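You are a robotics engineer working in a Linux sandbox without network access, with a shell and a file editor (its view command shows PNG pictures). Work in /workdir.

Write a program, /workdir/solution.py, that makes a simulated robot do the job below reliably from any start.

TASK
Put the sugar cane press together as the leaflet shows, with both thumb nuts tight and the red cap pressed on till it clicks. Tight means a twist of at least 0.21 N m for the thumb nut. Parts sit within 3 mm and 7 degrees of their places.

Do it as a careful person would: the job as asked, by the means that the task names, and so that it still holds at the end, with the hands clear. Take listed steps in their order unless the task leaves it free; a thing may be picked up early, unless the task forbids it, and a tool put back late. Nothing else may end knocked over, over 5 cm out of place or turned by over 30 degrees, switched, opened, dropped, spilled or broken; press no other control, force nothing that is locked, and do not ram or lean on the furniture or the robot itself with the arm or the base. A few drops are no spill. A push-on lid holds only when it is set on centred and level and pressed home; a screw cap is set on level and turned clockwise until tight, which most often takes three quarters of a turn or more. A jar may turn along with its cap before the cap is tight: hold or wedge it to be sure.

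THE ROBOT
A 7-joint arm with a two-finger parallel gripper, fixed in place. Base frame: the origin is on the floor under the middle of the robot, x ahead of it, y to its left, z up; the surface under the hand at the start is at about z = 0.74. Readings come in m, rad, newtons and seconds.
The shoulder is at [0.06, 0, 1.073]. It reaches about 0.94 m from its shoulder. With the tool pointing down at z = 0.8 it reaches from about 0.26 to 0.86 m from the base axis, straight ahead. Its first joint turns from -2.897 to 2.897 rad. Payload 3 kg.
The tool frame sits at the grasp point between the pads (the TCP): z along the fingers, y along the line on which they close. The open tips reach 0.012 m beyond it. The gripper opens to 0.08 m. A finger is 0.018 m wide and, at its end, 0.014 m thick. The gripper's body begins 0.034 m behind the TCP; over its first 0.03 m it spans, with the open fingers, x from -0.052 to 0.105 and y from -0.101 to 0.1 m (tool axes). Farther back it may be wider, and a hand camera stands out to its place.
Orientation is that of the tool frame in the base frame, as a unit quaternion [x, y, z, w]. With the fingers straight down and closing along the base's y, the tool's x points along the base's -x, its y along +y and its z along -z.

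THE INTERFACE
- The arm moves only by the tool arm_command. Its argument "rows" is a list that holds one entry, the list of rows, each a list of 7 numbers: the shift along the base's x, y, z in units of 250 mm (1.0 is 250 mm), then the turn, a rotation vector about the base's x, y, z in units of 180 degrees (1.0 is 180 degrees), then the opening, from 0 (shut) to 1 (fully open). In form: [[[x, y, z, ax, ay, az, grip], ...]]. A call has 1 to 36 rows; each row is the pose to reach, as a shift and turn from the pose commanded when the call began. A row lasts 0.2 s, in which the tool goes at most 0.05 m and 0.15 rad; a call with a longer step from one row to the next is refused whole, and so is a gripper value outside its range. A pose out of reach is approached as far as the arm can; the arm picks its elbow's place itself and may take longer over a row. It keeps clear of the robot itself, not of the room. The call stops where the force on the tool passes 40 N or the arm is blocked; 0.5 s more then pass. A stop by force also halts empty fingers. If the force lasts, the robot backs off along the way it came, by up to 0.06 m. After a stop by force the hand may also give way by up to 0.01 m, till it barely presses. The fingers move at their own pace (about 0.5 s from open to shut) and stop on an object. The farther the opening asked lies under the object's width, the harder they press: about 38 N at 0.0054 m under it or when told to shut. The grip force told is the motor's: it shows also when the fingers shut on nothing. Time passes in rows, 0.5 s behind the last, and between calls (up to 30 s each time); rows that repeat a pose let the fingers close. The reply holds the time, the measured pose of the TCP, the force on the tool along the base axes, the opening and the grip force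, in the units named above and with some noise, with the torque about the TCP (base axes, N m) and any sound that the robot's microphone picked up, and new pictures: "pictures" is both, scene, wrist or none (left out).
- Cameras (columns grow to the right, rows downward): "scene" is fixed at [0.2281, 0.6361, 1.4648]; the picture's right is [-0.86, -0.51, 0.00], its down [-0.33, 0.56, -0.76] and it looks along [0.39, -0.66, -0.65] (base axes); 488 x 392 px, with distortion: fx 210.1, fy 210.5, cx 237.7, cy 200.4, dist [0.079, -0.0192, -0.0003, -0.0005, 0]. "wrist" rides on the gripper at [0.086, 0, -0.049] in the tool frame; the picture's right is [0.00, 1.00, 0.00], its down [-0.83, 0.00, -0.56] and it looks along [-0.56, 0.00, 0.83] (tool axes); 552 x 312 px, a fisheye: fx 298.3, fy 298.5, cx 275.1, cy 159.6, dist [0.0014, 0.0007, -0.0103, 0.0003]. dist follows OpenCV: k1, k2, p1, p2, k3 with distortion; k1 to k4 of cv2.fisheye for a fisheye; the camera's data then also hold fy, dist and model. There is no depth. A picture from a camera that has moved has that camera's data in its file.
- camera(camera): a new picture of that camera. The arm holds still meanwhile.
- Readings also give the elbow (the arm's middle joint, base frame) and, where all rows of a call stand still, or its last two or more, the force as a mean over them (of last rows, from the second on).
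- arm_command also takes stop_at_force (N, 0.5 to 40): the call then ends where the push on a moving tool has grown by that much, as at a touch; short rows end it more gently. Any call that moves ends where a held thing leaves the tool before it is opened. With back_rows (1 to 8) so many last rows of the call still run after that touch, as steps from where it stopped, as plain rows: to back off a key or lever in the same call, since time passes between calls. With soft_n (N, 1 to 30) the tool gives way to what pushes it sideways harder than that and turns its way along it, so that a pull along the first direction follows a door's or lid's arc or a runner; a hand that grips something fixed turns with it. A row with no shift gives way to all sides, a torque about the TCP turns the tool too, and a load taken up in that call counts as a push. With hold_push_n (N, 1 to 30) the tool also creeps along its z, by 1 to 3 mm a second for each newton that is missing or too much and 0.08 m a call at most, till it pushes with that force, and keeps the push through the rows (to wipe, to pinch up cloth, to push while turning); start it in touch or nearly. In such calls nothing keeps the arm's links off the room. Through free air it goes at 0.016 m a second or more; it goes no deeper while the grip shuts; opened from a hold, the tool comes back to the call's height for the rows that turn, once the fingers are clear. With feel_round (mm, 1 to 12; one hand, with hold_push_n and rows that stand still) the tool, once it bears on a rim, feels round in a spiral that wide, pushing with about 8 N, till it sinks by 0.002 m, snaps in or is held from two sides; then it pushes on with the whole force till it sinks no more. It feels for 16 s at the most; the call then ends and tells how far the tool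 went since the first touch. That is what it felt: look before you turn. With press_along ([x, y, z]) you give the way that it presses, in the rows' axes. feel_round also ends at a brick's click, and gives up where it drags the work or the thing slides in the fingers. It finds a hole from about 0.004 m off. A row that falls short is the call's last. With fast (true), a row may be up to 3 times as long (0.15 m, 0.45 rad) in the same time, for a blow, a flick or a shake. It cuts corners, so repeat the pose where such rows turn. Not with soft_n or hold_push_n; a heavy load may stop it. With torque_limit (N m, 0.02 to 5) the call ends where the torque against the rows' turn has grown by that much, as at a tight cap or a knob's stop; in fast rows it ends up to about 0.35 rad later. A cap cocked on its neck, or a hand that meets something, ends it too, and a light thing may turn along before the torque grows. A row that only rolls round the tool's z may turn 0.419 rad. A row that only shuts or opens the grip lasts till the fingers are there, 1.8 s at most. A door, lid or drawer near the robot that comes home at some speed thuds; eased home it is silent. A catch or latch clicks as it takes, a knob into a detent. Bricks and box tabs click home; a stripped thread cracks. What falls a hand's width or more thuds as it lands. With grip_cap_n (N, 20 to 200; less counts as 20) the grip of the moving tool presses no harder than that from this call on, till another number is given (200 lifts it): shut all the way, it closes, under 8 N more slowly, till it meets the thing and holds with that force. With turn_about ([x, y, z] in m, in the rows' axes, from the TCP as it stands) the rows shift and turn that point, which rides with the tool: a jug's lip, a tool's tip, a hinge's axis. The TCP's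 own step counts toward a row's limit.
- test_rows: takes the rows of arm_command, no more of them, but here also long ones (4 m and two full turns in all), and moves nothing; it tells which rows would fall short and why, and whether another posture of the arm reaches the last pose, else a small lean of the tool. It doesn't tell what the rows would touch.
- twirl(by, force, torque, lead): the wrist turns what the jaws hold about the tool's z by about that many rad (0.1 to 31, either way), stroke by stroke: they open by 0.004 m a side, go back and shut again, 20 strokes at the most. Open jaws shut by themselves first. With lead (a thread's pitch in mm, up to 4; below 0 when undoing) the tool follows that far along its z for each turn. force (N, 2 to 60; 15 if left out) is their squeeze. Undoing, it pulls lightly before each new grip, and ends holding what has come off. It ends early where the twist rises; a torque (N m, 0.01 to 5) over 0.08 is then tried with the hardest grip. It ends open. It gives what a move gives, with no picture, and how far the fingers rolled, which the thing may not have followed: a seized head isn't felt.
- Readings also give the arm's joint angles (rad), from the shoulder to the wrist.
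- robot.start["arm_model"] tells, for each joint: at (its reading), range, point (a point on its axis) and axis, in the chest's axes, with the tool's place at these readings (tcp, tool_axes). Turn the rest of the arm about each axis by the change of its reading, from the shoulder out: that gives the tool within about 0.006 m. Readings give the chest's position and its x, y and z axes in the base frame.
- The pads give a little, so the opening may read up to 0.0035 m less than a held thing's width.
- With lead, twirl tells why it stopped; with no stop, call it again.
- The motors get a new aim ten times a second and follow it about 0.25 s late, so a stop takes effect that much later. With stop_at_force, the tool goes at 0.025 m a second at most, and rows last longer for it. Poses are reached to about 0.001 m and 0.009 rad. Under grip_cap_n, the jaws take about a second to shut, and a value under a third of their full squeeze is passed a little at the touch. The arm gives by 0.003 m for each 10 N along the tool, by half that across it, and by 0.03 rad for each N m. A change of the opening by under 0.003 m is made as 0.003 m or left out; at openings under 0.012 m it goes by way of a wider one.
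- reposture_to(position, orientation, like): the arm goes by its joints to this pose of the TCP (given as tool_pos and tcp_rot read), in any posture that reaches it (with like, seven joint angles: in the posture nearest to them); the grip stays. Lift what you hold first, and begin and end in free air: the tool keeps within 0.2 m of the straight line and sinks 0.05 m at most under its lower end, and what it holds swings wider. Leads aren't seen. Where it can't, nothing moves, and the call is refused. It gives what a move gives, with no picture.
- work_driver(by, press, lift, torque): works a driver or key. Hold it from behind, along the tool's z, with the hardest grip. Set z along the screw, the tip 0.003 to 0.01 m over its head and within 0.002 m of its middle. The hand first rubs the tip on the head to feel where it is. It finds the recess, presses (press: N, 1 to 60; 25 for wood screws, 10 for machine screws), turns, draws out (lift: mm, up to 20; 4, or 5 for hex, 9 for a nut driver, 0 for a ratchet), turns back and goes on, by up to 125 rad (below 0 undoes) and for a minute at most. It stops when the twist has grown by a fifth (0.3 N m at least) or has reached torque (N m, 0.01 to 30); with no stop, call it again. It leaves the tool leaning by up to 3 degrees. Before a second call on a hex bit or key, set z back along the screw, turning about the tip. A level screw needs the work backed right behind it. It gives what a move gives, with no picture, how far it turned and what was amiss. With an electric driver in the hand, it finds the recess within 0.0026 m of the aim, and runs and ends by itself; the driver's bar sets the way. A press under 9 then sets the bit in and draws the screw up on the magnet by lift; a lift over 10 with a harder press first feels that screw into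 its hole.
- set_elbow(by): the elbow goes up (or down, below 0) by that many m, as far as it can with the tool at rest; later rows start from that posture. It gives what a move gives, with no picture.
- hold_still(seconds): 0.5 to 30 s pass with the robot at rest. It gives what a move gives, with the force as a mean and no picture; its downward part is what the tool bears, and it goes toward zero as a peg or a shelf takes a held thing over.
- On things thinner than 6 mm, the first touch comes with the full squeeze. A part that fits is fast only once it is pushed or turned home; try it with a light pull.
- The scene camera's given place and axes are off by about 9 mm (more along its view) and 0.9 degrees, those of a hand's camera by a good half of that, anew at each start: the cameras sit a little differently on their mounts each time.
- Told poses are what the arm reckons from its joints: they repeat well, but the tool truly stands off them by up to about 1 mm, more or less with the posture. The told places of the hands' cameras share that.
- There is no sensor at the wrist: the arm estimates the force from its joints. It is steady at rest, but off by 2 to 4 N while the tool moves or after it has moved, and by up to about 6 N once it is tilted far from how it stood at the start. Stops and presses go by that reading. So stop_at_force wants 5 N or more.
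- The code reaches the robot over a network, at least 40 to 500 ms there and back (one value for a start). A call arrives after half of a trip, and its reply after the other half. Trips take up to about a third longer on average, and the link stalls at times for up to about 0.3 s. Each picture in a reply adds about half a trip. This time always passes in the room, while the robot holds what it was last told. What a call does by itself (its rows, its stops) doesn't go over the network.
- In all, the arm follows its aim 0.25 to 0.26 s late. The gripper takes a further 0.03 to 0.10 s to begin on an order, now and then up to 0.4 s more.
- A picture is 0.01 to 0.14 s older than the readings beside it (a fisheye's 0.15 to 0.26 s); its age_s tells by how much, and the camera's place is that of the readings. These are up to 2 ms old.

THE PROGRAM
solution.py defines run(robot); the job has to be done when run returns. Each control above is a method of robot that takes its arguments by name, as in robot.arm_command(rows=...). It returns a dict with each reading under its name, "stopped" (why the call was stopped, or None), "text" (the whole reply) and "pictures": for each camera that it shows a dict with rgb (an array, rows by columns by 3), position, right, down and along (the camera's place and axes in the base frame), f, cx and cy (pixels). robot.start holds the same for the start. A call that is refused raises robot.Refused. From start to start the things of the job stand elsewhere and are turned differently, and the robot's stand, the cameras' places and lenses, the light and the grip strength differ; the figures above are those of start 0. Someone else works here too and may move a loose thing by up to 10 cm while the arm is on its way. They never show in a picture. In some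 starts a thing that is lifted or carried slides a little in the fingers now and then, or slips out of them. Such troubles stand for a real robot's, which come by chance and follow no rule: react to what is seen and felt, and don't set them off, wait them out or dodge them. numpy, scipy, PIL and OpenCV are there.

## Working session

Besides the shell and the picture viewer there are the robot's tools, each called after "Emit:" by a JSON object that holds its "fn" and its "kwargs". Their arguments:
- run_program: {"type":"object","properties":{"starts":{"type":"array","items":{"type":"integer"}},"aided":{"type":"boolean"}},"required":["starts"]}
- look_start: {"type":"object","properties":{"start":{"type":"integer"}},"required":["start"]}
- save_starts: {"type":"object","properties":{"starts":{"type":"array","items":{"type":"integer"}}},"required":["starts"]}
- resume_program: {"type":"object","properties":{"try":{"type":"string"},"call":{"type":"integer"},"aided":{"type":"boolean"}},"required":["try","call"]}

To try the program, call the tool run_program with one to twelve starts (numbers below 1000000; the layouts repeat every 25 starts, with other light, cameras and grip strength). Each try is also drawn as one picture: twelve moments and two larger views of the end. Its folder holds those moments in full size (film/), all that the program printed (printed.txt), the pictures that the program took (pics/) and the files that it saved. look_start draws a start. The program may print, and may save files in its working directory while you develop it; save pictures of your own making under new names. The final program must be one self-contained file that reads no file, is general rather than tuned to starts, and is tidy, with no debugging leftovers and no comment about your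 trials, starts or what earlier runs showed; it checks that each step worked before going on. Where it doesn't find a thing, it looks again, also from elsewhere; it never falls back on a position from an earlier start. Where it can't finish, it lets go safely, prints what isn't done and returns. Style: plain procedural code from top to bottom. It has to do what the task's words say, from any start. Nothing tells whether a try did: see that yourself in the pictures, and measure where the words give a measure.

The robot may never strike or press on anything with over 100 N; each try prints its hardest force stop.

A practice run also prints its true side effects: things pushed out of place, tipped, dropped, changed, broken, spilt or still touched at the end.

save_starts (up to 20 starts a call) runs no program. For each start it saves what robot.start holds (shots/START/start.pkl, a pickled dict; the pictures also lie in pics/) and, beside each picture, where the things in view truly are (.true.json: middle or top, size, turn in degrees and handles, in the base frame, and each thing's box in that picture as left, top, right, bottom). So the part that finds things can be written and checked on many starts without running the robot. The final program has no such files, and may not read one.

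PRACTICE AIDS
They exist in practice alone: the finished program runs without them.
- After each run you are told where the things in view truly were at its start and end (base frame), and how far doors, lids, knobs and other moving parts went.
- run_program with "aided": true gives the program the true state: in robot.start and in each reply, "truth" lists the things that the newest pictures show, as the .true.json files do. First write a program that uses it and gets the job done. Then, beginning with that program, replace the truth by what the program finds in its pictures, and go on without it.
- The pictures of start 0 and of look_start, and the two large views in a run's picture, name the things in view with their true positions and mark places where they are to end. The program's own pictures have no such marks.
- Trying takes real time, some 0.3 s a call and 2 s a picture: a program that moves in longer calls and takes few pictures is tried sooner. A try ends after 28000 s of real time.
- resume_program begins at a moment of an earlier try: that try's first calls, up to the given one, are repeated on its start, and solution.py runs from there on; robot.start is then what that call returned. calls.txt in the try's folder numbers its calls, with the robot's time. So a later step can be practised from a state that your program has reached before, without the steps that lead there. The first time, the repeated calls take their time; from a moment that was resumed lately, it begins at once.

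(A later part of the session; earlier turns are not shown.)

Emit:
{"fn": "run_program", "kwargs": {"starts": [136,137,138,139,140,141,142,143,144,145,146,133]}}

```text
start 136: the program ran to its end; ended at 1016 s after 383 calls; force stops 0; side effects: none; picture: runs/043_start136/film.png
truly, at the start (base frame, m): cane press base middle [0.67, 0.02, 0.807], turned 1.0 degrees; brass bush middle [0.578, 0.446, 0.75], turned 166.0 degrees; short roller middle [0.545, 0.207, 0.798], turned -140.0 degrees; spacer sleeve middle [0.73, 0.169, 0.776], turned 151.0 degrees; gear wheel middle [0.472, -0.105, 0.752], turned -136.0 degrees; brass bush middle [0.515, 0.297, 0.75], turned -112.0 degrees; drive roller middle [0.626, 0.287, 0.811], turned -59.0 degrees; spacer sleeve middle [0.655, 0.17, 0.776], turned 26.0 degrees; gear wheel middle [0.45, 0.118, 0.752], turned 126.0 degrees; top plate middle [0.626, -0.156, 0.746], turned 175.0 degrees; crank middle [0.82, -0.161, 0.771], turned -7.0 degrees; thumb nut middle [0.554, -0.276, 0.747], turned -144.0 degrees; thumb nut middle [0.779, -0.245, 0.747], turned 113.0 degrees; spindle cap middle [0.629, -0.252, 0.748], turned -32.0 degrees
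truly, at the end (base frame, m): cane press base middle [0.67, 0.021, 0.807], turned 2.0 degrees; short roller middle [0.645, 0.034, 0.82], turned -178.0 degrees; spacer sleeve middle [0.749, 0.037, 0.806], turned 141.0 degrees; gear wheel middle [0.694, 0.036, 0.868], turned -162.0 degrees; drive roller middle [0.693, 0.035, 0.833], turned -72.0 degrees; spacer sleeve middle [0.589, 0.033, 0.806], turned -72.0 degrees; gear wheel middle [0.645, 0.033, 0.868], turned -88.0 degrees; top plate middle [0.669, 0.035, 0.848], turned 1.0 degrees; crank middle [0.707, -0.005, 0.909], turned -72.0 degrees; thumb nut middle [0.589, 0.033, 0.861], turned -146.0 degrees; thumb nut middle [0.749, 0.037, 0.861], turned 70.0 degrees; spindle cap middle [0.693, 0.035, 0.903], turned 20.0 degrees; cane press leaflet middle [0.941, 0.134, 0.873], turned -90.0 degrees; roller holder middle [0.75, 0.345, 0.753], turned -90.0 degrees
 974 held crank 0.53 d [-0.  -0.1  0. ] rot [-0.  -0.1 -0.7]  
106 974 base base 0.83 d [0.3 0.4] -0.30
107 978 down crank True from [ 23.9  -0.2 169.6] to [ 24.2   0.5 140.1] lean -0
108 983 base base 0.57 d [-0.4 -0.2] 0.29
109 983 check crank driv - shor - plat 0.51 cran 0.50 gear - gear 0.61 slee - slee - bush - bush - nut - nut 0.71
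110 987 located cap 0.60/0.61 d [-0.4 -0.2] 0
111 991 located cap 0.58/0.59 d [0.3 0.6] 0
112 999 gripped cap w 21.1 lean 0 0.51 F 30 at [-0.5 -0.1 13.8]
113 1004 held cap 0.54 d [-0.8  0.   0.7] rot [ 0.   0.1 -0. ]  
114 1004 base base 0.80 d [0.2 0.3] 0.01
115 1007 down cap True from [ 23.5   0.2 169.4] to [ 24.6   0.3 155.8] lean 1
  * 1009 heard snap
116 1009 down cap True from [ 24.6   0.3 155.8] to [ 24.8  -0.  154.5] lean 1
117 1014 base base 0.68 d [ 0.3 -0.2] 0.07
118 1014 check cap driv - shor 0.43 plat 0.47 cran 0.48 gear 0.76 gear 0.62 slee - slee - bush - bush - nut 0.56 nut 0.64 cap 0.57
The press is together.
END 1016 cpu 78
real 2242

start 137: the program ran to its end; ended at 1168 s after 453 calls; force stops 0; side effects: none; picture: runs/043_start137/film.png
truly, at the start (base frame, m): cane press base middle [0.634, 0.012, 0.807], turned -84.0 degrees; brass bush middle [0.479, 0.206, 0.75], turned 117.0 degrees; short roller middle [0.771, 0.158, 0.798], turned -169.0 degrees; spacer sleeve middle [0.586, 0.208, 0.776], turned -57.0 degrees; gear wheel middle [0.5, -0.156, 0.752], turned -87.0 degrees; brass bush middle [0.854, 0.374, 0.75], turned -154.0 degrees; drive roller middle [0.79, 0.054, 0.811], turned -112.0 degrees; spacer sleeve middle [0.759, 0.48, 0.776], turned 26.0 degrees; gear wheel middle [0.712, -0.417, 0.752], turned -90.0 degrees; top plate middle [0.563, -0.291, 0.746], turned 167.0 degrees; crank middle [0.748, -0.156, 0.771], turned 172.0 degrees; thumb nut middle [0.771, -0.015, 0.747], turned -83.0 degrees; thumb nut middle [0.756, -0.253, 0.747], turned -73.0 degrees; spindle cap middle [0.58, -0.162, 0.748], turned 84.0 degrees
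truly, at the end (base frame, m): cane press base middle [0.634, 0.012, 0.807], turned -84.0 degrees; short roller middle [0.646, 0.037, 0.82], turned 6.0 degrees; gear wheel middle [0.646, 0.038, 0.868], turned 6.0 degrees; drive roller middle [0.65, -0.01, 0.833], turned -70.0 degrees; spacer sleeve middle [0.656, -0.066, 0.806], turned -58.0 degrees; gear wheel middle [0.65, -0.01, 0.868], turned 20.0 degrees; top plate middle [0.648, 0.014, 0.848], turned -84.0 degrees; crank middle [0.61, -0.024, 0.909], turned -161.0 degrees; thumb nut middle [0.639, 0.093, 0.861], turned 150.0 degrees; thumb nut middle [0.656, -0.066, 0.861], turned 130.0 degrees; spindle cap middle [0.65, -0.01, 0.903], turned 61.0 degrees; cane press leaflet middle [0.94, 0.119, 0.873], turned -90.0 degrees; roller holder middle [0.75, 0.295, 0.753], turned -90.0 degrees
ush - nut 0.56 nut 0.54 driv -
122 1090 located cap 0.66/0.73 d [-0.4  0.1] 0
123 1105 located cap 0.73/0.66 d [-0.   0.1] 0
124 1111 gripped cap w 21.0 lean -15 0.62 F 26 at [ 2.6  0.1 18. ]
125 1115 held cap 0.61 d [-0.2  0.  -0. ] rot [ 0.  -1.4  0. ]  
126 1120 set down cap [ 570.4 -224.     8. ] up 1.00 yaw -50 tilt 0 lean -15
127 1124 located cap 0.66/0.63 d [0.3 0. ] 0
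128 1128 located cap 0.66/0.58 d [-0.   0.2] -0
129 1134 gripped cap w 21.3 lean -0 0.59 F 26 at [ 0.2 -0.  14. ]
130 1138 held cap 0.58 d [-0.1  0.1 -0.1] rot [ 0.  -0.7 -0. ]  
131 1138 base base 0.62 d [-0.2 -0.1] -0.08
  * 1144 heard snap
132 1144 down cap True from [ 24.1  -0.2 168.5] to [ 24.    0.6 154.4] lean -1
133 1148 base base 0.65 d [ 0.1 -0.3] 0.15
134 1148 absent crank cran 0.24
135 1148 check cap shor - plat 0.61 cran 0.24
Setback: the crank does not show in its seat
136 1166 base base 0.71 d [-0.1  0.1] -0.20
137 1166 stock base cpu 0 missing [] 
The press is together.
END 1168 cpu 154
real 2790

start 138: the program ran to its end; ended at 1040 s after 394 calls; force stops 0; side effects: none; picture: runs/043_start138/film.png
truly, at the start (base frame, m): cane press base middle [0.499, 0.133, 0.807], turned -4.0 degrees; brass bush middle [0.677, 0.084, 0.75], turned -148.0 degrees; short roller middle [0.664, 0.291, 0.798], turned -132.0 degrees; spacer sleeve middle [0.687, 0.484, 0.776], turned 45.0 degrees; gear wheel middle [0.761, -0.301, 0.752], turned 35.0 degrees; brass bush middle [0.557, 0.345, 0.75], turned 12.0 degrees; drive roller middle [0.752, 0.203, 0.811], turned -97.0 degrees; spacer sleeve middle [0.451, 0.31, 0.776], turned 65.0 degrees; gear wheel middle [0.691, -0.179, 0.752], turned -86.0 degrees; top plate middle [0.585, -0.139, 0.746], turned -90.0 degrees; crank middle [0.731, -0.008, 0.771], turned 161.0 degrees; thumb nut middle [0.486, -0.036, 0.747], turned -126.0 degrees; thumb nut middle [0.724, -0.082, 0.747], turned -68.0 degrees; spindle cap middle [0.642, -0.067, 0.748], turned 130.0 degrees
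truly, at the end (base frame, m): cane press base middle [0.499, 0.133, 0.807], turned -4.0 degrees; short roller middle [0.476, 0.149, 0.82], turned -94.0 degrees; spacer sleeve middle [0.58, 0.141, 0.806], turned -19.0 degrees; gear wheel middle [0.524, 0.145, 0.868], turned 11.0 degrees; drive roller middle [0.524, 0.145, 0.833], turned -169.0 degrees; spacer sleeve middle [0.42, 0.153, 0.806], turned 161.0 degrees; gear wheel middle [0.476, 0.149, 0.868], turned -4.0 degrees; top plate middle [0.5, 0.147, 0.848], turned -3.0 degrees; crank middle [0.533, 0.103, 0.909], turned -79.0 degrees; thumb nut middle [0.42, 0.153, 0.861], turned 166.0 degrees; thumb nut middle [0.58, 0.142, 0.861], turned -163.0 degrees; spindle cap middle [0.524, 0.145, 0.903], turned 126.0 degrees; roller holder middle [0.75, 0.345, 0.753], turned -90.0 degrees
ck crank driv - shor - cran 0.58 gear 0.87 gear 0.70 slee - slee - bush - bush - nut 0.57 nut 0.62 plat 0.75
110 983 located cap 0.61/0.62 d [-0.1 -0. ] 0
111 993 located cap 0.70/0.72 d [-0.4 -0.2] 0
112 1000 gripped cap w 21.1 lean -15 0.72 F 29 at [ 2.3  0.3 18.5]
113 1004 held cap 0.69 d [-0.1  0.  -0. ] rot [ 0.  -0.7  0. ]  
114 1009 set down cap [ 682.4 -110.9    8. ] up 1.00 yaw -40 tilt 0 lean -15
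115 1013 located cap 0.65/0.66 d [0.6 0.3] -0
116 1017 located cap 0.67/0.61 d [-0.3  0.4] 0
117 1023 gripped cap w 21.5 lean -0 0.61 F 29 at [ 0.3 -0.  13.6]
118 1028 held cap 0.57 d [-0.   0.1 -0.1] rot [ 0.  -0.5 -0. ]  
119 1028 base base 0.81 d [ 0.2 -0.4] 0.00
  * 1033 heard snap
120 1033 down cap True from [ 24.2   0.3 169.4] to [ 23.9   0.1 154.5] lean 0
121 1037 base base 0.87 d [-0.4  0.7] -0.05
122 1037 check cap driv - shor 0.41 cran 0.58 gear 0.85 gear 0.87 slee - slee - bush - bush - nut 0.70 nut 0.61 cap 0.70 plat 0.60
The press is together.
END 1040 cpu 57
real 2272

start 139: the program ran to its end; ended at 1076 s after 421 calls; force stops 0; side effects: none; picture: runs/043_start139/film.png
truly, at the start (base frame, m): cane press base middle [0.617, 0.041, 0.807], turned -86.0 degrees; brass bush middle [0.843, 0.403, 0.75], turned -25.0 degrees; short roller middle [0.782, 0.073, 0.798], turned -175.0 degrees; spacer sleeve middle [0.561, 0.319, 0.776], turned -100.0 degrees; gear wheel middle [0.468, 0.102, 0.752], turned -113.0 degrees; brass bush middle [0.648, 0.425, 0.75], turned -142.0 degrees; drive roller middle [0.571, 0.43, 0.811], turned -52.0 degrees; spacer sleeve middle [0.716, 0.529, 0.776], turned -167.0 degrees; gear wheel middle [0.774, -0.173, 0.752], turned -102.0 degrees; top plate middle [0.611, -0.283, 0.746], turned -11.0 degrees; crank middle [0.857, -0.296, 0.771], turned 17.0 degrees; thumb nut middle [0.469, -0.295, 0.747], turned 53.0 degrees; thumb nut middle [0.736, -0.081, 0.747], turned -159.0 degrees; spindle cap middle [0.767, -0.245, 0.748], turned -67.0 degrees; roller holder middle [0.75, 0.295, 0.753], turned -90.0 degrees
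truly, at the end (base frame, m): cane press base middle [0.616, 0.041, 0.807], turned -86.0 degrees; short roller middle [0.629, 0.065, 0.82], turned -86.0 degrees; gear wheel middle [0.629, 0.066, 0.868], turned 3.0 degrees; drive roller middle [0.632, 0.018, 0.833], turned -72.0 degrees; spacer sleeve middle [0.635, -0.038, 0.806], turned 106.0 degrees; gear wheel middle [0.632, 0.018, 0.868], turned -72.0 degrees; top plate middle [0.631, 0.042, 0.848], turned 94.0 degrees; crank middle [0.592, 0.005, 0.91], turned -162.0 degrees; thumb nut middle [0.625, 0.122, 0.861], turned 84.0 degrees; thumb nut middle [0.635, -0.038, 0.861], turned -8.0 degrees; spindle cap middle [0.632, 0.018, 0.903], turned -44.0 degrees; cane press leaflet middle [0.939, 0.056, 0.873], turned -88.0 degrees; roller holder middle [0.75, 0.295, 0.753], turned -90.0 degrees
 1026 gripped crank w 23.1 lean -0 0.38 F 44 at [ 0.6 -0.2 13.3]
117 1034 held crank 0.52 d [ 0.1  0.1 -0.2] rot [0.  1.4 0.1]  
118 1034 base base 0.73 d [-0.2 -0.6] 0.03
119 1037 down crank True from [ 24.    0.3 169.5] to [ 24.4   0.2 139.7] lean -0
120 1043 base base 0.90 d [0.3 0.9] 0.09
121 1043 check crank driv - shor - plat 0.69 cran 0.60 gear 0.87 gear 0.78 slee - slee - bush - bush - nut 0.58 nut 0.63
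122 1051 located cap 0.68/0.69 d [0.2 0.9] 0
123 1055 located cap 0.72/0.66 d [-0.2  0. ] 0
124 1061 gripped cap w 20.8 lean -0 0.68 F 44 at [-0.1  0.2 12.8]
125 1066 held cap 0.68 d [ 0.   0.  -0.1] rot [ 0.  -0.3 -0. ]  
126 1066 base base 0.71 d [-0.7 -0.3] -0.07
  * 1069 heard snap
127 1069 down cap True from [ 24.2   0.  169.4] to [ 23.9   0.5 154.9] lean -1
128 1074 base base 0.82 d [0.3 0.4] 0.17
129 1074 check cap driv - shor - plat 0.72 cran 0.61 gear 0.86 gear 0.78 slee - slee - bush - bush - nut 0.51 nut 0.70 cap 0.71
The press is together.
END 1076 cpu 64
real 2437

start 140: the program ran to its end; ended at 1122 s after 408 calls; force stops 0; side effects: none; picture: runs/043_start140/film.png
truly, at the start (base frame, m): cane press base middle [0.636, 0.05, 0.807], turned -90.0 degrees; brass bush middle [0.526, 0.252, 0.75], turned 151.0 degrees; short roller middle [0.714, 0.423, 0.798], turned 85.0 degrees; spacer sleeve middle [0.503, 0.064, 0.776], turned 159.0 degrees; gear wheel middle [0.772, 0.03, 0.752], turned -125.0 degrees; brass bush middle [0.513, 0.006, 0.75], turned -167.0 degrees; drive roller middle [0.572, 0.446, 0.811], turned -144.0 degrees; spacer sleeve middle [0.601, 0.257, 0.776], turned -174.0 degrees; gear wheel middle [0.616, -0.433, 0.752], turned -146.0 degrees; top plate middle [0.372, -0.059, 0.746], turned -138.0 degrees; crank middle [0.784, -0.173, 0.771], turned 17.0 degrees; thumb nut middle [0.743, -0.324, 0.747], turned 31.0 degrees; thumb nut middle [0.592, -0.121, 0.747], turned -114.0 degrees; spindle cap middle [0.771, -0.06, 0.748], turned -59.0 degrees
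truly, at the end (base frame, m): cane press base middle [0.636, 0.05, 0.807], turned -90.0 degrees; short roller middle [0.65, 0.074, 0.82], turned 90.0 degrees; gear wheel middle [0.65, 0.026, 0.868], turned -165.0 degrees; drive roller middle [0.65, 0.026, 0.833], turned -165.0 degrees; spacer sleeve middle [0.65, -0.03, 0.806], turned 50.0 degrees; gear wheel middle [0.65, 0.074, 0.868], turned -91.0 degrees; top plate middle [0.65, 0.05, 0.848], turned -90.0 degrees; crank middle [0.609, 0.015, 0.909], turned -165.0 degrees; thumb nut middle [0.65, -0.03, 0.861], turned -97.0 degrees; thumb nut middle [0.65, 0.13, 0.861], turned -130.0 degrees; spindle cap middle [0.65, 0.026, 0.903], turned -99.0 degrees; cane press leaflet middle [0.939, 0.08, 0.873], turned -90.0 degrees; roller holder middle [0.75, 0.295, 0.753], turned -90.0 degrees
heck crank driv - shor - plat 0.71 cran 0.59 gear 0.53 gear 0.93 slee - bush - bush - nut 0.61 nut 0.63 slee -
111 1062 located cap 0.67/0.63 d [ 1.7 -0.1] 0
112 1074 located cap 0.66/0.60 d [-0.2  0.5] 0
113 1080 gripped cap w 20.7 lean 10 0.61 F 35 at [-1.6 -0.1 18.2]
114 1084 held cap 0.73 d [-0.5  0.1  0.4] rot [-0.   0.2  0. ]  
115 1092 set down cap [ 672.5 -187.7    8. ] up 1.00 yaw -50 tilt 0 lean 10
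116 1094 located cap 0.80/0.79 d [0.2 0.4] -0
117 1098 located cap 0.68/0.69 d [-0.3  0.3] -0
118 1107 gripped cap w 20.7 lean 0 0.46 F 36 at [-0.1  0.1 13.9]
119 1112 held cap 0.64 d [-0.6  0.   0.4] rot [ 0.  -0.1 -0. ]  
120 1112 base base 0.81 d [-0.4  0.3] 0.02
  * 1115 heard snap
121 1115 down cap True from [ 24.   -0.3 168.9] to [ 23.8   0.8 154.8] lean -0
122 1120 base base 0.79 d [ 0.3 -0.4] -0.01
123 1120 check cap driv - shor - plat 0.62 cran 0.45 gear 0.74 gear 0.85 slee - bush - bush - nut 0.63 nut 0.64 cap 0.70 slee -
The press is together.
END 1122 cpu 61
real 2504

start 141: the program ran to its end; ended at 1054 s after 413 calls; force stops 0; side effects: none; picture: runs/043_start141/film.png
truly, at the start (base frame, m): cane press base middle [0.656, 0.002, 0.807], turned -87.0 degrees; brass bush middle [0.574, 0.348, 0.75], turned 104.0 degrees; short roller middle [0.903, 0.287, 0.798], turned 1.0 degrees; spacer sleeve middle [0.803, 0.068, 0.776], turned -113.0 degrees; gear wheel middle [0.428, -0.011, 0.752], turned 91.0 degrees; brass bush middle [0.774, -0.009, 0.75], turned 44.0 degrees; drive roller middle [0.505, 0.109, 0.811], turned 94.0 degrees; spacer sleeve middle [0.506, 0.2, 0.776], turned -80.0 degrees; gear wheel middle [0.378, -0.253, 0.752], turned 104.0 degrees; top plate middle [0.597, -0.231, 0.746], turned 100.0 degrees; crank middle [0.479, -0.356, 0.771], turned -90.0 degrees; thumb nut middle [0.807, -0.238, 0.747], turned -161.0 degrees; thumb nut middle [0.746, -0.29, 0.747], turned -39.0 degrees; spindle cap middle [0.715, -0.156, 0.748], turned 95.0 degrees
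truly, at the end (base frame, m): cane press base middle [0.655, 0.002, 0.807], turned -87.0 degrees; short roller middle [0.668, 0.026, 0.82], turned -177.0 degrees; spacer sleeve middle [0.673, -0.077, 0.806], turned -140.0 degrees; gear wheel middle [0.668, 0.026, 0.868], turned 94.0 degrees; drive roller middle [0.671, -0.022, 0.833], turned 108.0 degrees; spacer sleeve middle [0.665, 0.082, 0.806], turned -87.0 degrees; gear wheel middle [0.671, -0.022, 0.868], turned -161.0 degrees; top plate middle [0.67, 0.002, 0.848], turned 93.0 degrees; crank middle [0.631, -0.034, 0.91], turned -162.0 degrees; thumb nut middle [0.674, -0.077, 0.861], turned 109.0 degrees; thumb nut middle [0.665, 0.082, 0.861], turned -37.0 degrees; spindle cap middle [0.671, -0.022, 0.903], turned 28.0 degrees; cane press leaflet middle [0.939, 0.03, 0.873], turned -90.0 degrees; roller holder middle [0.75, 0.245, 0.753], turned -90.0 degrees
 979 check crank driv - shor - plat 0.66 cran 0.65 gear 0.89 gear 0.54 slee - slee - bush - bush - nut 0.51 nut -
113 988 located cap 0.67/0.68 d [0.2 0.4] 0
114 1006 located cap 0.73/0.64 d [-0.3 -0.3] 0
115 1012 gripped cap w 21.0 lean -15 0.63 F 38 at [ 2.4 -0.  17.5]
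116 1016 held cap 0.64 d [-0.3  0.   0.2] rot [-0.  -0.2 -0. ]  
117 1022 set down cap [ 711.9 -235.3    8. ] up 1.00 yaw -70 tilt 0 lean -15
118 1026 located cap 0.71/0.72 d [ 2.7 -0.3] -0
119 1030 located cap 0.70/0.59 d [-0.3 -0.1] 0
120 1037 gripped cap w 21.3 lean 0 0.62 F 38 at [ 0.5  0.2 13.5]
121 1042 held cap 0.67 d [-0.1 -0.   0. ] rot [ 0.  -0.4  0. ]  
122 1042 base base 0.84 d [-0.1 -0.5] -0.09
  * 1047 heard snap
123 1047 down cap True from [ 23.2   0.6 168.6] to [ 23.5   1.1 154.7] lean 0
124 1052 base base 0.85 d [1.1 0.1] 0.10
125 1052 check cap driv - shor - plat 0.68 cran 0.54 gear 0.88 gear 0.69 slee - slee - bush - bush - nut 0.57 nut 0.55 cap 0.78
The press is together.
END 1054 cpu 59
real 2309

start 142: the program ran to its end; ended at 1332 s after 538 calls; force stops 0; side effects: none; picture: runs/043_start142/film.png
truly, at the start (base frame, m): cane press base middle [0.582, 0.167, 0.807], turned -15.0 degrees; brass bush middle [0.669, 0.412, 0.75], turned 88.0 degrees; short roller middle [0.747, 0.541, 0.798], turned 28.0 degrees; spacer sleeve middle [0.547, 0.358, 0.776], turned -178.0 degrees; gear wheel middle [0.474, -0.217, 0.752], turned 104.0 degrees; brass bush middle [0.774, 0.177, 0.75], turned -171.0 degrees; drive roller middle [0.437, 0.342, 0.811], turned 175.0 degrees; spacer sleeve middle [0.6, 0.441, 0.776], turned -126.0 degrees; gear wheel middle [0.877, -0.251, 0.752], turned 25.0 degrees; top plate middle [0.583, -0.071, 0.746], turned -62.0 degrees; crank middle [0.756, -0.025, 0.771], turned -59.0 degrees; thumb nut middle [0.729, -0.215, 0.747], turned 1.0 degrees; thumb nut middle [0.613, -0.256, 0.747], turned -70.0 degrees; spindle cap middle [0.675, -0.162, 0.748], turned 161.0 degrees
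truly, at the end (base frame, m): cane press base middle [0.582, 0.167, 0.807], turned -14.0 degrees; short roller middle [0.561, 0.186, 0.82], turned 166.0 degrees; spacer sleeve middle [0.508, 0.201, 0.806], turned -92.0 degrees; gear wheel middle [0.562, 0.186, 0.868], turned -104.0 degrees; drive roller middle [0.608, 0.175, 0.833], turned 92.0 degrees; spacer sleeve middle [0.662, 0.161, 0.806], turned 177.0 degrees; gear wheel middle [0.608, 0.175, 0.868], turned 1.0 degrees; top plate middle [0.585, 0.181, 0.848], turned -15.0 degrees; crank middle [0.609, 0.133, 0.909], turned -88.0 degrees; thumb nut middle [0.662, 0.161, 0.861], turned 1.0 degrees; thumb nut middle [0.508, 0.201, 0.861], turned -110.0 degrees; spindle cap middle [0.608, 0.175, 0.903], turned -103.0 degrees; cane press leaflet middle [0.931, 0.251, 0.873], turned -90.0 degrees; roller holder middle [0.75, 0.395, 0.753], turned -90.0 degrees
 crank 0.66 d [ 0.  -0.1 -0. ] rot [-0.   0.4 -0.3]  
148 1290 base base 0.86 d [-0.1 -0.6] 0.11
149 1294 down crank True from [ 23.9   0.4 168.9] to [ 24.4   0.5 140.1] lean 0
150 1299 base base 0.72 d [-0.4  0. ] 0.05
151 1299 check crank driv - shor - plat 0.44 gear - gear 0.59 slee - slee - bush - nut 0.63 bush - nut - cran 0.51
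152 1303 located cap 0.68/0.68 d [ 0.4 -0.3] 0
153 1307 located cap 0.69/0.59 d [-0.1 -0.1] 0
154 1313 gripped cap w 21.1 lean -0 0.63 F 31 at [-0.1  0.  13.9]
155 1320 held cap 0.73 d [-0.2 -0.  -0. ] rot [ 0. -1. -0.]  
156 1320 base base 0.54 d [0.6 0.1] -0.13
157 1324 down cap True from [ 23.8   0.2 169.1] to [ 24.3   0.2 155.6] lean -0
  * 1325 heard snap
158 1325 down cap True from [ 24.3   0.2 155.6] to [ 24.4   0.5 154.5] lean -0
159 1330 base base 0.72 d [-0.6 -0.2] -0.00
160 1330 check cap driv - shor - plat 0.72 gear 0.64 gear 0.58 slee - slee - bush - nut 0.56 cap 0.74 bush - nut 0.55 cran 0.54
The press is together.
END 1332 cpu 123
real 2817

start 143: the program ran to its end; ended at 1096 s after 371 calls; force stops 0; side effects: none; picture: runs/043_start143/film.png
truly, at the start (base frame, m): cane press base middle [0.706, 0.095, 0.807], turned 4.0 degrees; brass bush middle [0.641, 0.407, 0.75], turned -146.0 degrees; short roller middle [0.58, 0.283, 0.798], turned -109.0 degrees; spacer sleeve middle [0.646, 0.485, 0.776], turned -46.0 degrees; gear wheel middle [0.702, -0.038, 0.752], turned -107.0 degrees; brass bush middle [0.538, 0.045, 0.75], turned -148.0 degrees; drive roller middle [0.51, 0.406, 0.811], turned 43.0 degrees; spacer sleeve middle [0.607, 0.359, 0.776], turned 13.0 degrees; gear wheel middle [0.623, -0.228, 0.752], turned 26.0 degrees; top plate middle [0.452, -0.154, 0.746], turned 11.0 degrees; crank middle [0.74, -0.17, 0.771], turned -68.0 degrees; thumb nut middle [0.47, 0.085, 0.747], turned -37.0 degrees; thumb nut middle [0.743, -0.335, 0.747], turned -63.0 degrees; spindle cap middle [0.81, -0.14, 0.748], turned -91.0 degrees
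truly, at the end (base frame, m): cane press base middle [0.706, 0.095, 0.807], turned 4.0 degrees; short roller middle [0.681, 0.108, 0.82], turned -176.0 degrees; spacer sleeve middle [0.785, 0.114, 0.806], turned -102.0 degrees; gear wheel middle [0.729, 0.11, 0.868], turned -161.0 degrees; drive roller middle [0.729, 0.111, 0.833], turned 19.0 degrees; spacer sleeve middle [0.624, 0.103, 0.806], turned -24.0 degrees; gear wheel middle [0.682, 0.107, 0.868], turned -176.0 degrees; top plate middle [0.705, 0.108, 0.848], turned -176.0 degrees; crank middle [0.743, 0.071, 0.91], turned -70.0 degrees; thumb nut middle [0.625, 0.103, 0.861], turned -96.0 degrees; thumb nut middle [0.785, 0.114, 0.861], turned -103.0 degrees; spindle cap middle [0.729, 0.11, 0.903], turned -58.0 degrees; cane press leaflet middle [0.939, 0.13, 0.873], turned -90.0 degrees; roller holder middle [0.75, 0.345, 0.753], turned -90.0 degrees
rank 0.67 d [-0.3 -0.1  0.2] rot [-0.   0.7  0. ]  
102 1047 base base 0.88 d [ 0.1 -0.3] -0.02
103 1052 down crank True from [ 24.2   0.1 168.7] to [ 24.3   0.1 140.1] lean 0
104 1058 base base 0.68 d [-0.2 -0.2] 0.06
105 1058 check crank driv - shor - plat 0.53 cran 0.45 gear 0.65 gear 0.73 slee - slee - bush - nut 0.58 nut - bush -
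106 1062 located cap 0.70/0.64 d [-0.6  0. ] 0
107 1067 located cap 0.62/0.55 d [ 0.1 -0.3] 0
108 1074 gripped cap w 21.0 lean -0 0.49 F 36 at [-0.4 -0.1 13.8]
109 1080 held cap 0.64 d [-0.7  0.   0.6] rot [0.  0.8 0. ]  
110 1080 base base 0.72 d [0.3 0.1] 0.01
111 1086 down cap True from [ 23.7   0.5 169.2] to [ 24.2   0.5 155.7] lean 0
  * 1088 heard snap
112 1088 down cap True from [ 24.2   0.5 155.7] to [ 24.4   0.7 154.6] lean -0
113 1093 base base 0.56 d [0.1 0.6] -0.11
114 1093 check cap driv - shor 0.52 plat 0.52 cran 0.50 gear 0.68 gear 0.73 slee - slee - bush - nut 0.48 nut 0.58 cap 0.65 bush -
The press is together.
END 1096 cpu 76
real 2514

start 144: the program ran to its end; ended at 1107 s after 428 calls; force stops 0; side effects: none; picture: runs/043_start144/film.png
truly, at the start (base frame, m): cane press base middle [0.522, 0.017, 0.807], turned 178.0 degrees; brass bush middle [0.529, 0.364, 0.75], turned -84.0 degrees; short roller middle [0.624, 0.219, 0.798], turned -84.0 degrees; spacer sleeve middle [0.573, 0.123, 0.776], turned 176.0 degrees; gear wheel middle [0.784, -0.15, 0.752], turned 4.0 degrees; brass bush middle [0.587, 0.282, 0.75], turned -28.0 degrees; drive roller middle [0.769, 0.374, 0.811], turned 35.0 degrees; spacer sleeve middle [0.675, 0.275, 0.776], turned 32.0 degrees; gear wheel middle [0.707, -0.026, 0.752], turned 51.0 degrees; top plate middle [0.648, -0.218, 0.746], turned -113.0 degrees; crank middle [0.764, 0.093, 0.771], turned 180.0 degrees; thumb nut middle [0.786, -0.295, 0.747], turned -136.0 degrees; thumb nut middle [0.875, -0.213, 0.747], turned 46.0 degrees; spindle cap middle [0.779, -0.242, 0.748], turned -19.0 degrees
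truly, at the end (base frame, m): cane press base middle [0.521, 0.017, 0.807], turned 178.0 degrees; short roller middle [0.545, 0.002, 0.82], turned 178.0 degrees; spacer sleeve middle [0.6, 0.0, 0.806], turned -86.0 degrees; gear wheel middle [0.497, 0.004, 0.868], turned 13.0 degrees; drive roller middle [0.497, 0.004, 0.833], turned -167.0 degrees; spacer sleeve middle [0.44, 0.006, 0.806], turned 150.0 degrees; gear wheel middle [0.545, 0.002, 0.868], turned -92.0 degrees; top plate middle [0.521, 0.003, 0.848], turned 178.0 degrees; crank middle [0.487, 0.046, 0.909], turned 103.0 degrees; thumb nut middle [0.601, 0.0, 0.861], turned 141.0 degrees; thumb nut middle [0.441, 0.006, 0.861], turned 21.0 degrees; spindle cap middle [0.496, 0.005, 0.903], turned 56.0 degrees
 44 at [ 0.3 -0.3 13.2]
  * stop 1064 stopped in row 4: the held thing left the tool; the commanded pose is now the measured one [ 779.4 -241.8  112.1]
Setback: a move fell short (stopped in row 4: the held thing left the tool; the commanded pose is now the measured one)
  forget cap [ 779.7 -242.     8. ] up 1.00 yaw 0 w 0.0
123 1079 stock base cpu 0 missing [] cap 0.86 [ 779.4 -242.9    8. ] up 1.00 yaw 0
124 1083 located cap 0.73/0.74 d [0.4 0.5] 0
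125 1086 located cap 0.63/0.53 d [-0.1 -0.6] 0
126 1092 gripped cap w 20.8 lean 0 0.61 F 44 at [ 0.3 -0.1 14.2]
127 1097 held cap 0.66 d [-0.8 -0.   0.7] rot [0.  0.8 0. ]  
128 1097 base base 0.89 d [ 0.2 -0.5] -0.04
  * 1100 heard snap
129 1100 down cap True from [ 24.1  -0.1 169.9] to [ 23.9  -0.3 154.6] lean 0
130 1105 base base 0.87 d [ 0.1 -0.1] -0.02
131 1105 check cap shor 0.62 plat 0.77 cran 0.52 gear 0.86 gear 0.79 slee - slee - bush - bush - nut 0.74 nut 0.74 driv 0.58 cap 0.78
The press is together.
END 1107 cpu 69
real 2449

start 145: the program ran to its end; ended at 1149 s after 405 calls; force stops 0; side effects: none; picture: runs/043_start145/film.png
truly, at the start (base frame, m): cane press base middle [0.634, 0.104, 0.807], turned -88.0 degrees; brass bush middle [0.465, -0.017, 0.75], turned 33.0 degrees; short roller middle [0.52, 0.475, 0.798], turned -150.0 degrees; spacer sleeve middle [0.498, 0.242, 0.776], turned -137.0 degrees; gear wheel middle [0.709, -0.213, 0.752], turned -178.0 degrees; brass bush middle [0.758, 0.159, 0.75], turned -70.0 degrees; drive roller middle [0.643, 0.525, 0.811], turned -110.0 degrees; spacer sleeve middle [0.656, 0.328, 0.776], turned 139.0 degrees; gear wheel middle [0.824, -0.278, 0.752], turned 50.0 degrees; top plate middle [0.433, -0.251, 0.746], turned -141.0 degrees; crank middle [0.778, -0.036, 0.771], turned -130.0 degrees; thumb nut middle [0.476, -0.111, 0.747], turned 73.0 degrees; thumb nut middle [0.58, -0.263, 0.747], turned -82.0 degrees; spindle cap middle [0.655, -0.064, 0.748], turned -38.0 degrees
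truly, at the end (base frame, m): cane press base middle [0.633, 0.104, 0.807], turned -89.0 degrees; short roller middle [0.648, 0.128, 0.82], turned -89.0 degrees; gear wheel middle [0.647, 0.128, 0.868], turned -89.0 degrees; drive roller middle [0.648, 0.081, 0.833], turned -74.0 degrees; spacer sleeve middle [0.649, 0.024, 0.806], turned 152.0 degrees; gear wheel middle [0.648, 0.08, 0.868], turned -163.0 degrees; top plate middle [0.648, 0.105, 0.848], turned -89.0 degrees; crank middle [0.607, 0.069, 0.91], turned -163.0 degrees; thumb nut middle [0.645, 0.184, 0.861], turned 80.0 degrees; thumb nut middle [0.649, 0.024, 0.861], turned -75.0 degrees; spindle cap middle [0.648, 0.081, 0.903], turned -78.0 degrees; cane press leaflet middle [0.941, 0.159, 0.873], turned -90.0 degrees; roller holder middle [0.75, 0.345, 0.753], turned -90.0 degrees
11 1065 check crank driv - shor - plat 0.61 cran 0.71 gear 0.91 gear 0.64 slee - slee - bush - bush - nut - nut 0.59
112 1075 located cap 0.74/0.76 d [0.2 0.1] 0
113 1092 located cap 0.74/0.75 d [-0.5 -0.5] 0
114 1100 gripped cap w 21.1 lean -20 0.67 F 28 at [ 4.  0. 18.]
115 1104 held cap 0.63 d [-0.2  0.   0.1] rot [-0.  -0.9 -0. ]  
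116 1111 set down cap [ 650.7 -133.3    8. ] up 1.00 yaw -30 tilt 0 lean -20
117 1116 located cap 0.71/0.71 d [1. 1.] 0
118 1120 located cap 0.68/0.66 d [ 0.3 -0.4] 0
119 1129 gripped cap w 21.1 lean -0 0.58 F 28 at [-0.5  0.3 13.3]
120 1134 held cap 0.73 d [-0.6  0.   0.5] rot [-0.   0.7 -0. ]  
121 1134 base base 0.74 d [-0.9  0.6] -0.07
  * 1140 heard snap
122 1140 down cap True from [ 24.   -0.2 168.8] to [ 23.6   0.7 155. ] lean -0
123 1146 base base 0.79 d [ 0.6 -0.6] 0.21
124 1146 check cap driv - shor - plat 0.68 cran 0.47 gear 0.83 gear 0.78 slee - slee - bush - bush - nut 0.67 nut 0.53 cap 0.77
The press is together.
END 1149 cpu 70
real 2538

start 146: the program ran to its end; ended at 1132 s after 439 calls; force stops 0; side effects: none; picture: runs/043_start146/film.png
truly, at the start (base frame, m): cane press base middle [0.638, 0.098, 0.807], turned -94.0 degrees; brass bush middle [0.71, -0.052, 0.75], turned 148.0 degrees; short roller middle [0.827, 0.466, 0.798], turned 108.0 degrees; spacer sleeve middle [0.727, 0.239, 0.776], turned 12.0 degrees; gear wheel middle [0.817, -0.244, 0.752], turned 161.0 degrees; brass bush middle [0.58, 0.378, 0.75], turned -35.0 degrees; drive roller middle [0.678, 0.57, 0.811], turned -141.0 degrees; spacer sleeve middle [0.483, 0.345, 0.776], turned -20.0 degrees; gear wheel middle [0.794, 0.074, 0.752], turned -94.0 degrees; top plate middle [0.448, 0.044, 0.746], turned -76.0 degrees; crank middle [0.732, -0.143, 0.771], turned 174.0 degrees; thumb nut middle [0.542, -0.058, 0.747], turned 17.0 degrees; thumb nut middle [0.807, -0.072, 0.747], turned 151.0 degrees; spindle cap middle [0.627, -0.224, 0.748], turned 86.0 degrees
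truly, at the end (base frame, m): cane press base middle [0.637, 0.098, 0.807], turned -94.0 degrees; short roller middle [0.653, 0.121, 0.82], turned -93.0 degrees; spacer sleeve middle [0.645, 0.017, 0.806], turned 58.0 degrees; gear wheel middle [0.649, 0.074, 0.868], turned -168.0 degrees; drive roller middle [0.649, 0.074, 0.833], turned 101.0 degrees; gear wheel middle [0.653, 0.122, 0.868], turned -4.0 degrees; top plate middle [0.651, 0.097, 0.848], turned -94.0 degrees; crank middle [0.608, 0.066, 0.91], turned -169.0 degrees; thumb nut middle [0.656, 0.177, 0.861], turned 166.0 degrees; thumb nut middle [0.645, 0.018, 0.861], turned 174.0 degrees; spindle cap middle [0.649, 0.073, 0.903], turned 112.0 degrees; cane press leaflet middle [0.939, 0.13, 0.873], turned -90.0 degrees; roller holder middle [0.75, 0.345, 0.753], turned -90.0 degrees
7 1085 gripped crank w 23.3 lean 0 0.54 F 41 at [ 0.1 -0.1 13.2]
118 1090 held crank 0.68 d [-0.6  0.2  0.3] rot [0.  0.2 1.1]  
119 1090 base base 0.70 d [0.4 0.1] -0.32
120 1093 down crank True from [ 23.7   0.1 169. ] to [ 23.8   0.4 139.7] lean 0
121 1098 base base 0.83 d [-1.1  0.3] 0.39
122 1098 check crank shor - plat 0.76 cran 0.50 gear 0.81 gear 0.56 slee - slee - bush - bush - nut - driv - nut 0.65
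123 1107 located cap 0.62/0.62 d [ 0.7 -0.3] 0
124 1110 located cap 0.59/0.63 d [-0.8  0.1] 0
125 1117 gripped cap w 21.0 lean -0 0.49 F 42 at [ 0.2  0.3 13.8]
126 1121 held cap 0.68 d [-0.8  0.1  0.5] rot [ 0.  -0.3 -0. ]  
127 1121 base base 0.75 d [-0.3 -0.6] 0.11
  * 1125 heard snap
128 1125 down cap True from [ 24.    0.3 169. ] to [ 23.6   0.5 154.7] lean -1
129 1130 base base 0.84 d [ 0.4 -0.6] 0.09
130 1130 check cap shor - plat 0.62 cran 0.36 gear 0.78 gear 0.70 slee - slee - bush - bush - nut 0.52 cap 0.76 driv - nut 0.62
The press is together.
END 1132 cpu 73
real 2513

start 133: the program ran to its end; ended at 1238 s after 491 calls; force stops 0; side effects: none; picture: runs/043_start133/film.png
truly, at the start (base frame, m): cane press base middle [0.654, 0.172, 0.807], turned 13.0 degrees; brass bush middle [0.82, 0.25, 0.75], turned 165.0 degrees; short roller middle [0.488, 0.464, 0.798], turned 19.0 degrees; spacer sleeve middle [0.554, 0.428, 0.776], turned -134.0 degrees; gear wheel middle [0.563, 0.009, 0.752], turned 3.0 degrees; brass bush middle [0.473, 0.255, 0.75], turned 163.0 degrees; drive roller middle [0.702, 0.476, 0.811], turned 137.0 degrees; spacer sleeve middle [0.697, 0.639, 0.776], turned 16.0 degrees; gear wheel middle [0.764, -0.086, 0.752], turned -18.0 degrees; top plate middle [0.569, -0.143, 0.746], turned -131.0 degrees; crank middle [0.86, -0.058, 0.771], turned 86.0 degrees; thumb nut middle [0.826, 0.12, 0.747], turned -65.0 degrees; thumb nut middle [0.684, -0.015, 0.747], turned 67.0 degrees; spindle cap middle [0.819, -0.163, 0.748], turned -117.0 degrees
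truly, at the end (base frame, m): cane press base middle [0.653, 0.172, 0.807], turned 13.0 degrees; short roller middle [0.626, 0.18, 0.82], turned -77.0 degrees; spacer sleeve middle [0.572, 0.168, 0.806], turned -172.0 degrees; gear wheel middle [0.626, 0.18, 0.868], turned 103.0 degrees; drive roller middle [0.673, 0.19, 0.833], turned 27.0 degrees; spacer sleeve middle [0.729, 0.203, 0.806], turned 33.0 degrees; gear wheel middle [0.674, 0.19, 0.868], turned 27.0 degrees; top plate middle [0.65, 0.185, 0.848], turned 12.0 degrees; crank middle [0.693, 0.152, 0.91], turned -63.0 degrees; thumb nut middle [0.728, 0.203, 0.861], turned -28.0 degrees; thumb nut middle [0.572, 0.168, 0.861], turned 99.0 degrees; spindle cap middle [0.673, 0.19, 0.903], turned -64.0 degrees; cane press leaflet middle [0.973, 0.231, 0.873], turned -89.0 degrees; roller holder middle [0.8, 0.445, 0.753], turned -90.0 degrees
nk 0.73 d [-0.2 -0.1  0.2] rot [-0.   0.2 -0.3]  
126 1197 base base 0.88 d [ 0.5 -0.3] 0.07
127 1200 down crank True from [ 24.   -0.1 168.5] to [ 23.9   0.1 140.2] lean -0
128 1205 base base 0.85 d [-0.2 -0.5] 0.04
129 1205 check crank driv - shor - plat 0.44 gear 0.70 slee - slee - bush - bush - nut - nut 0.66 gear 0.79 cran 0.52
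130 1210 located cap 0.63/0.65 d [0.1 0.2] 0
131 1213 located cap 0.67/0.61 d [-0.1  0.4] 0
132 1221 gripped cap w 21.5 lean 0 0.65 F 21 at [ 0.1 -0.  13.5]
133 1227 held cap 0.71 d [-0.1  0.  -0. ] rot [-0.  -0.6  0. ]  
134 1227 base base 0.67 d [-0.4  0.2] -0.06
135 1230 down cap True from [ 23.7  -0.1 169.3] to [ 24.2  -0.1 155.8] lean 0
  * 1231 heard snap
136 1231 down cap True from [ 24.2  -0.1 155.8] to [ 24.7   0.2 154.4] lean -0
137 1236 base base 0.84 d [0.7 0.1] 0.04
138 1236 check cap driv - shor 0.62 plat 0.54 gear 0.88 slee - slee - bush - bush - nut 0.72 cap 0.63 nut 0.66 gear 0.66 cran 0.71
The press is together.
END 1238 cpu 83
real 2873
```

```bash
cd /workdir && ls && wc -l src/*.py && grep -E "Setback|left the tool|leant|Not done|together" runs/043_start*/printed.txt | cut -c1-220
```

```text
build.sh
bv.sh
cal.pkl
cal2.pkl
clean.py
crop.py
d2.py
data.py
dbg.py
dev.sh
dims.py
e1.py
e2.py
e3.py
e4.py
e5.py
ed.py
emb.py
exp.py
exp2.py
exp3.py
exp4.py
exp5.py
exp6.py
exp_corner.py
exp_crank.py
exp_drop.py
exp_drop2.py
exp_drop3.py
exp_face.py
filt.txt
fk.py
geo.py
he0.npy
he0b.npy
he3.npy
hv.py
lg.sh
lib0.py
lv.py
m1.py
m2.py
m3.py
m4.py
m5.py
m6.py
mont.py
off.py
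p.py
pics
prof.py
runs
scenes.pkl
shots
sl.py
sl2.py
sl3.py
solution.py
src
src_026
src_033
src_038
src_040b
src_043
src_v1
st.py
start0
t1.py
t10.py
t11.py
t12.py
t13.py
t14.py
t15.py
t16.out
t16.py
t16b.out
t17.py
t18.py
t19.py
t2.py
t20.py
t21.py
t22.py
t23.py
t24.py
t25.py
t26.py
t27.py
t28.py
t29.py
t3.out
t3.pkl
t3.py
t30.py
t31.py
t32.py
t4.py
t5.out
t5.py
t6.py
t7.py
t8.py
t9.py
tab.py
   67 src/a_head.py
  190 src/b_shapes.py
  200 src/c_views.py
  298 src/d_find.py
  286 src/e_motion.py
  158 src/f_survey.py
  372 src/g_handle.py
  235 src/h_build.py
 1806 total
runs/043_start133/printed.txt:  * stop 672 stopped in row 6: the held thing left the tool; the commanded pose is now the measured one [805.  138.9 141.5]
runs/043_start133/printed.txt:Setback: a move fell short (stopped in row 6: the held thing left the tool; the commanded pose is now the measured one)
runs/043_start133/printed.txt:  * stop 1056 stopped in row 4: the held thing left the tool; the commanded pose is now the measured one [763.2 -86.8 135.2]
runs/043_start133/printed.txt:Setback: a move fell short (stopped in row 4: the held thing left the tool; the commanded pose is now the measured one)
runs/043_start133/printed.txt:  * stop 1153 stopped in row 8: the held thing left the tool; the commanded pose is now the measured one [ 700.6 -167.7   85.4]
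runs/043_start133/printed.txt:Setback: a move fell short (stopped in row 8: the held thing left the tool; the commanded pose is now the measured one)
runs/043_start133/printed.txt:The press is together.
runs/043_start136/printed.txt:The press is together.
runs/043_start137/printed.txt:Setback: the crank does not show in its seat
runs/043_start137/printed.txt:The press is together.
runs/043_start138/printed.txt:Setback: the plate is not where it was
runs/043_start138/printed.txt:The press is together.
runs/043_start139/printed.txt:The press is together.
runs/043_start140/printed.txt:  * stop 240 stopped in row 4: the held thing left the tool; the commanded pose is now the measured one [503.3  64.7 172.9]
runs/043_start140/printed.txt:Setback: a move fell short (stopped in row 4: the held thing left the tool; the commanded pose is now the measured one)
runs/043_start140/printed.txt:The press is together.
runs/043_start141/printed.txt:The press is together.
runs/043_start142/printed.txt:  * stop 119 stopped in row 14: the held thing left the tool; the commanded pose is now the measured on [640.9 328.4 123. ]
runs/043_start142/printed.txt:Setback: a move fell short (stopped in row 14: the held thing left the tool; the commanded pose is now the measured one)
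runs/043_start142/printed.txt:  * stop 172 stopped in row 14: the held thing left the tool; the commanded pose is now the measured on [460.6 506.6 123.8]
runs/043_start142/printed.txt:Setback: a move fell short (stopped in row 14: the held thing left the tool; the commanded pose is now the measured one)
runs/043_start142/printed.txt:Setback: the bush does not show clearly where it was
runs/043_start142/printed.txt:Setback: the nut is not where it was
runs/043_start142/printed.txt:  * stop 1170 stopped in row 4: the held thing left the tool; the commanded pose is now the measured one [735.4   9.8 147.7]
runs/043_start142/printed.txt:Setback: a move fell short (stopped in row 4: the held thing left the tool; the commanded pose is now the measured one)
runs/043_start142/printed.txt:The press is together.
runs/043_start143/printed.txt:Setback: the bush is not where it was
runs/043_start143/printed.txt:The press is together.
runs/043_start144/printed.txt:  * stop 204 stopped in row 4: the held thing left the tool; the commanded pose is now the measured one [768.8 372.5 253.4]
runs/043_start144/printed.txt:Setback: a move fell short (stopped in row 4: the held thing left the tool; the commanded pose is now the measured one)
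runs/043_start144/printed.txt:  * stop 1064 stopped in row 4: the held thing left the tool; the commanded pose is now the measured one [ 779.4 -241.8  112.1]
runs/043_start144/printed.txt:Setback: a move fell short (stopped in row 4: the held thing left the tool; the commanded pose is now the measured one)
runs/043_start144/printed.txt:The press is together.
runs/043_start145/printed.txt:The press is together.
runs/043_start146/printed.txt:  * stop 207 stopped in row 5: the held thing left the tool; the commanded pose is now the measured one [677.4 571.  274.4]
runs/043_start146/printed.txt:Setback: a move fell short (stopped in row 5: the held thing left the tool; the commanded pose is now the measured one)
runs/043_start146/printed.txt:  * stop 378 stopped in row 4: the held thing left the tool; the commanded pose is now the measured one [542.  -57.4 142.5]
runs/043_start146/printed.txt:Setback: a move fell short (stopped in row 4: the held thing left the tool; the commanded pose is now the measured one)
runs/043_start146/printed.txt:The press is together.
```

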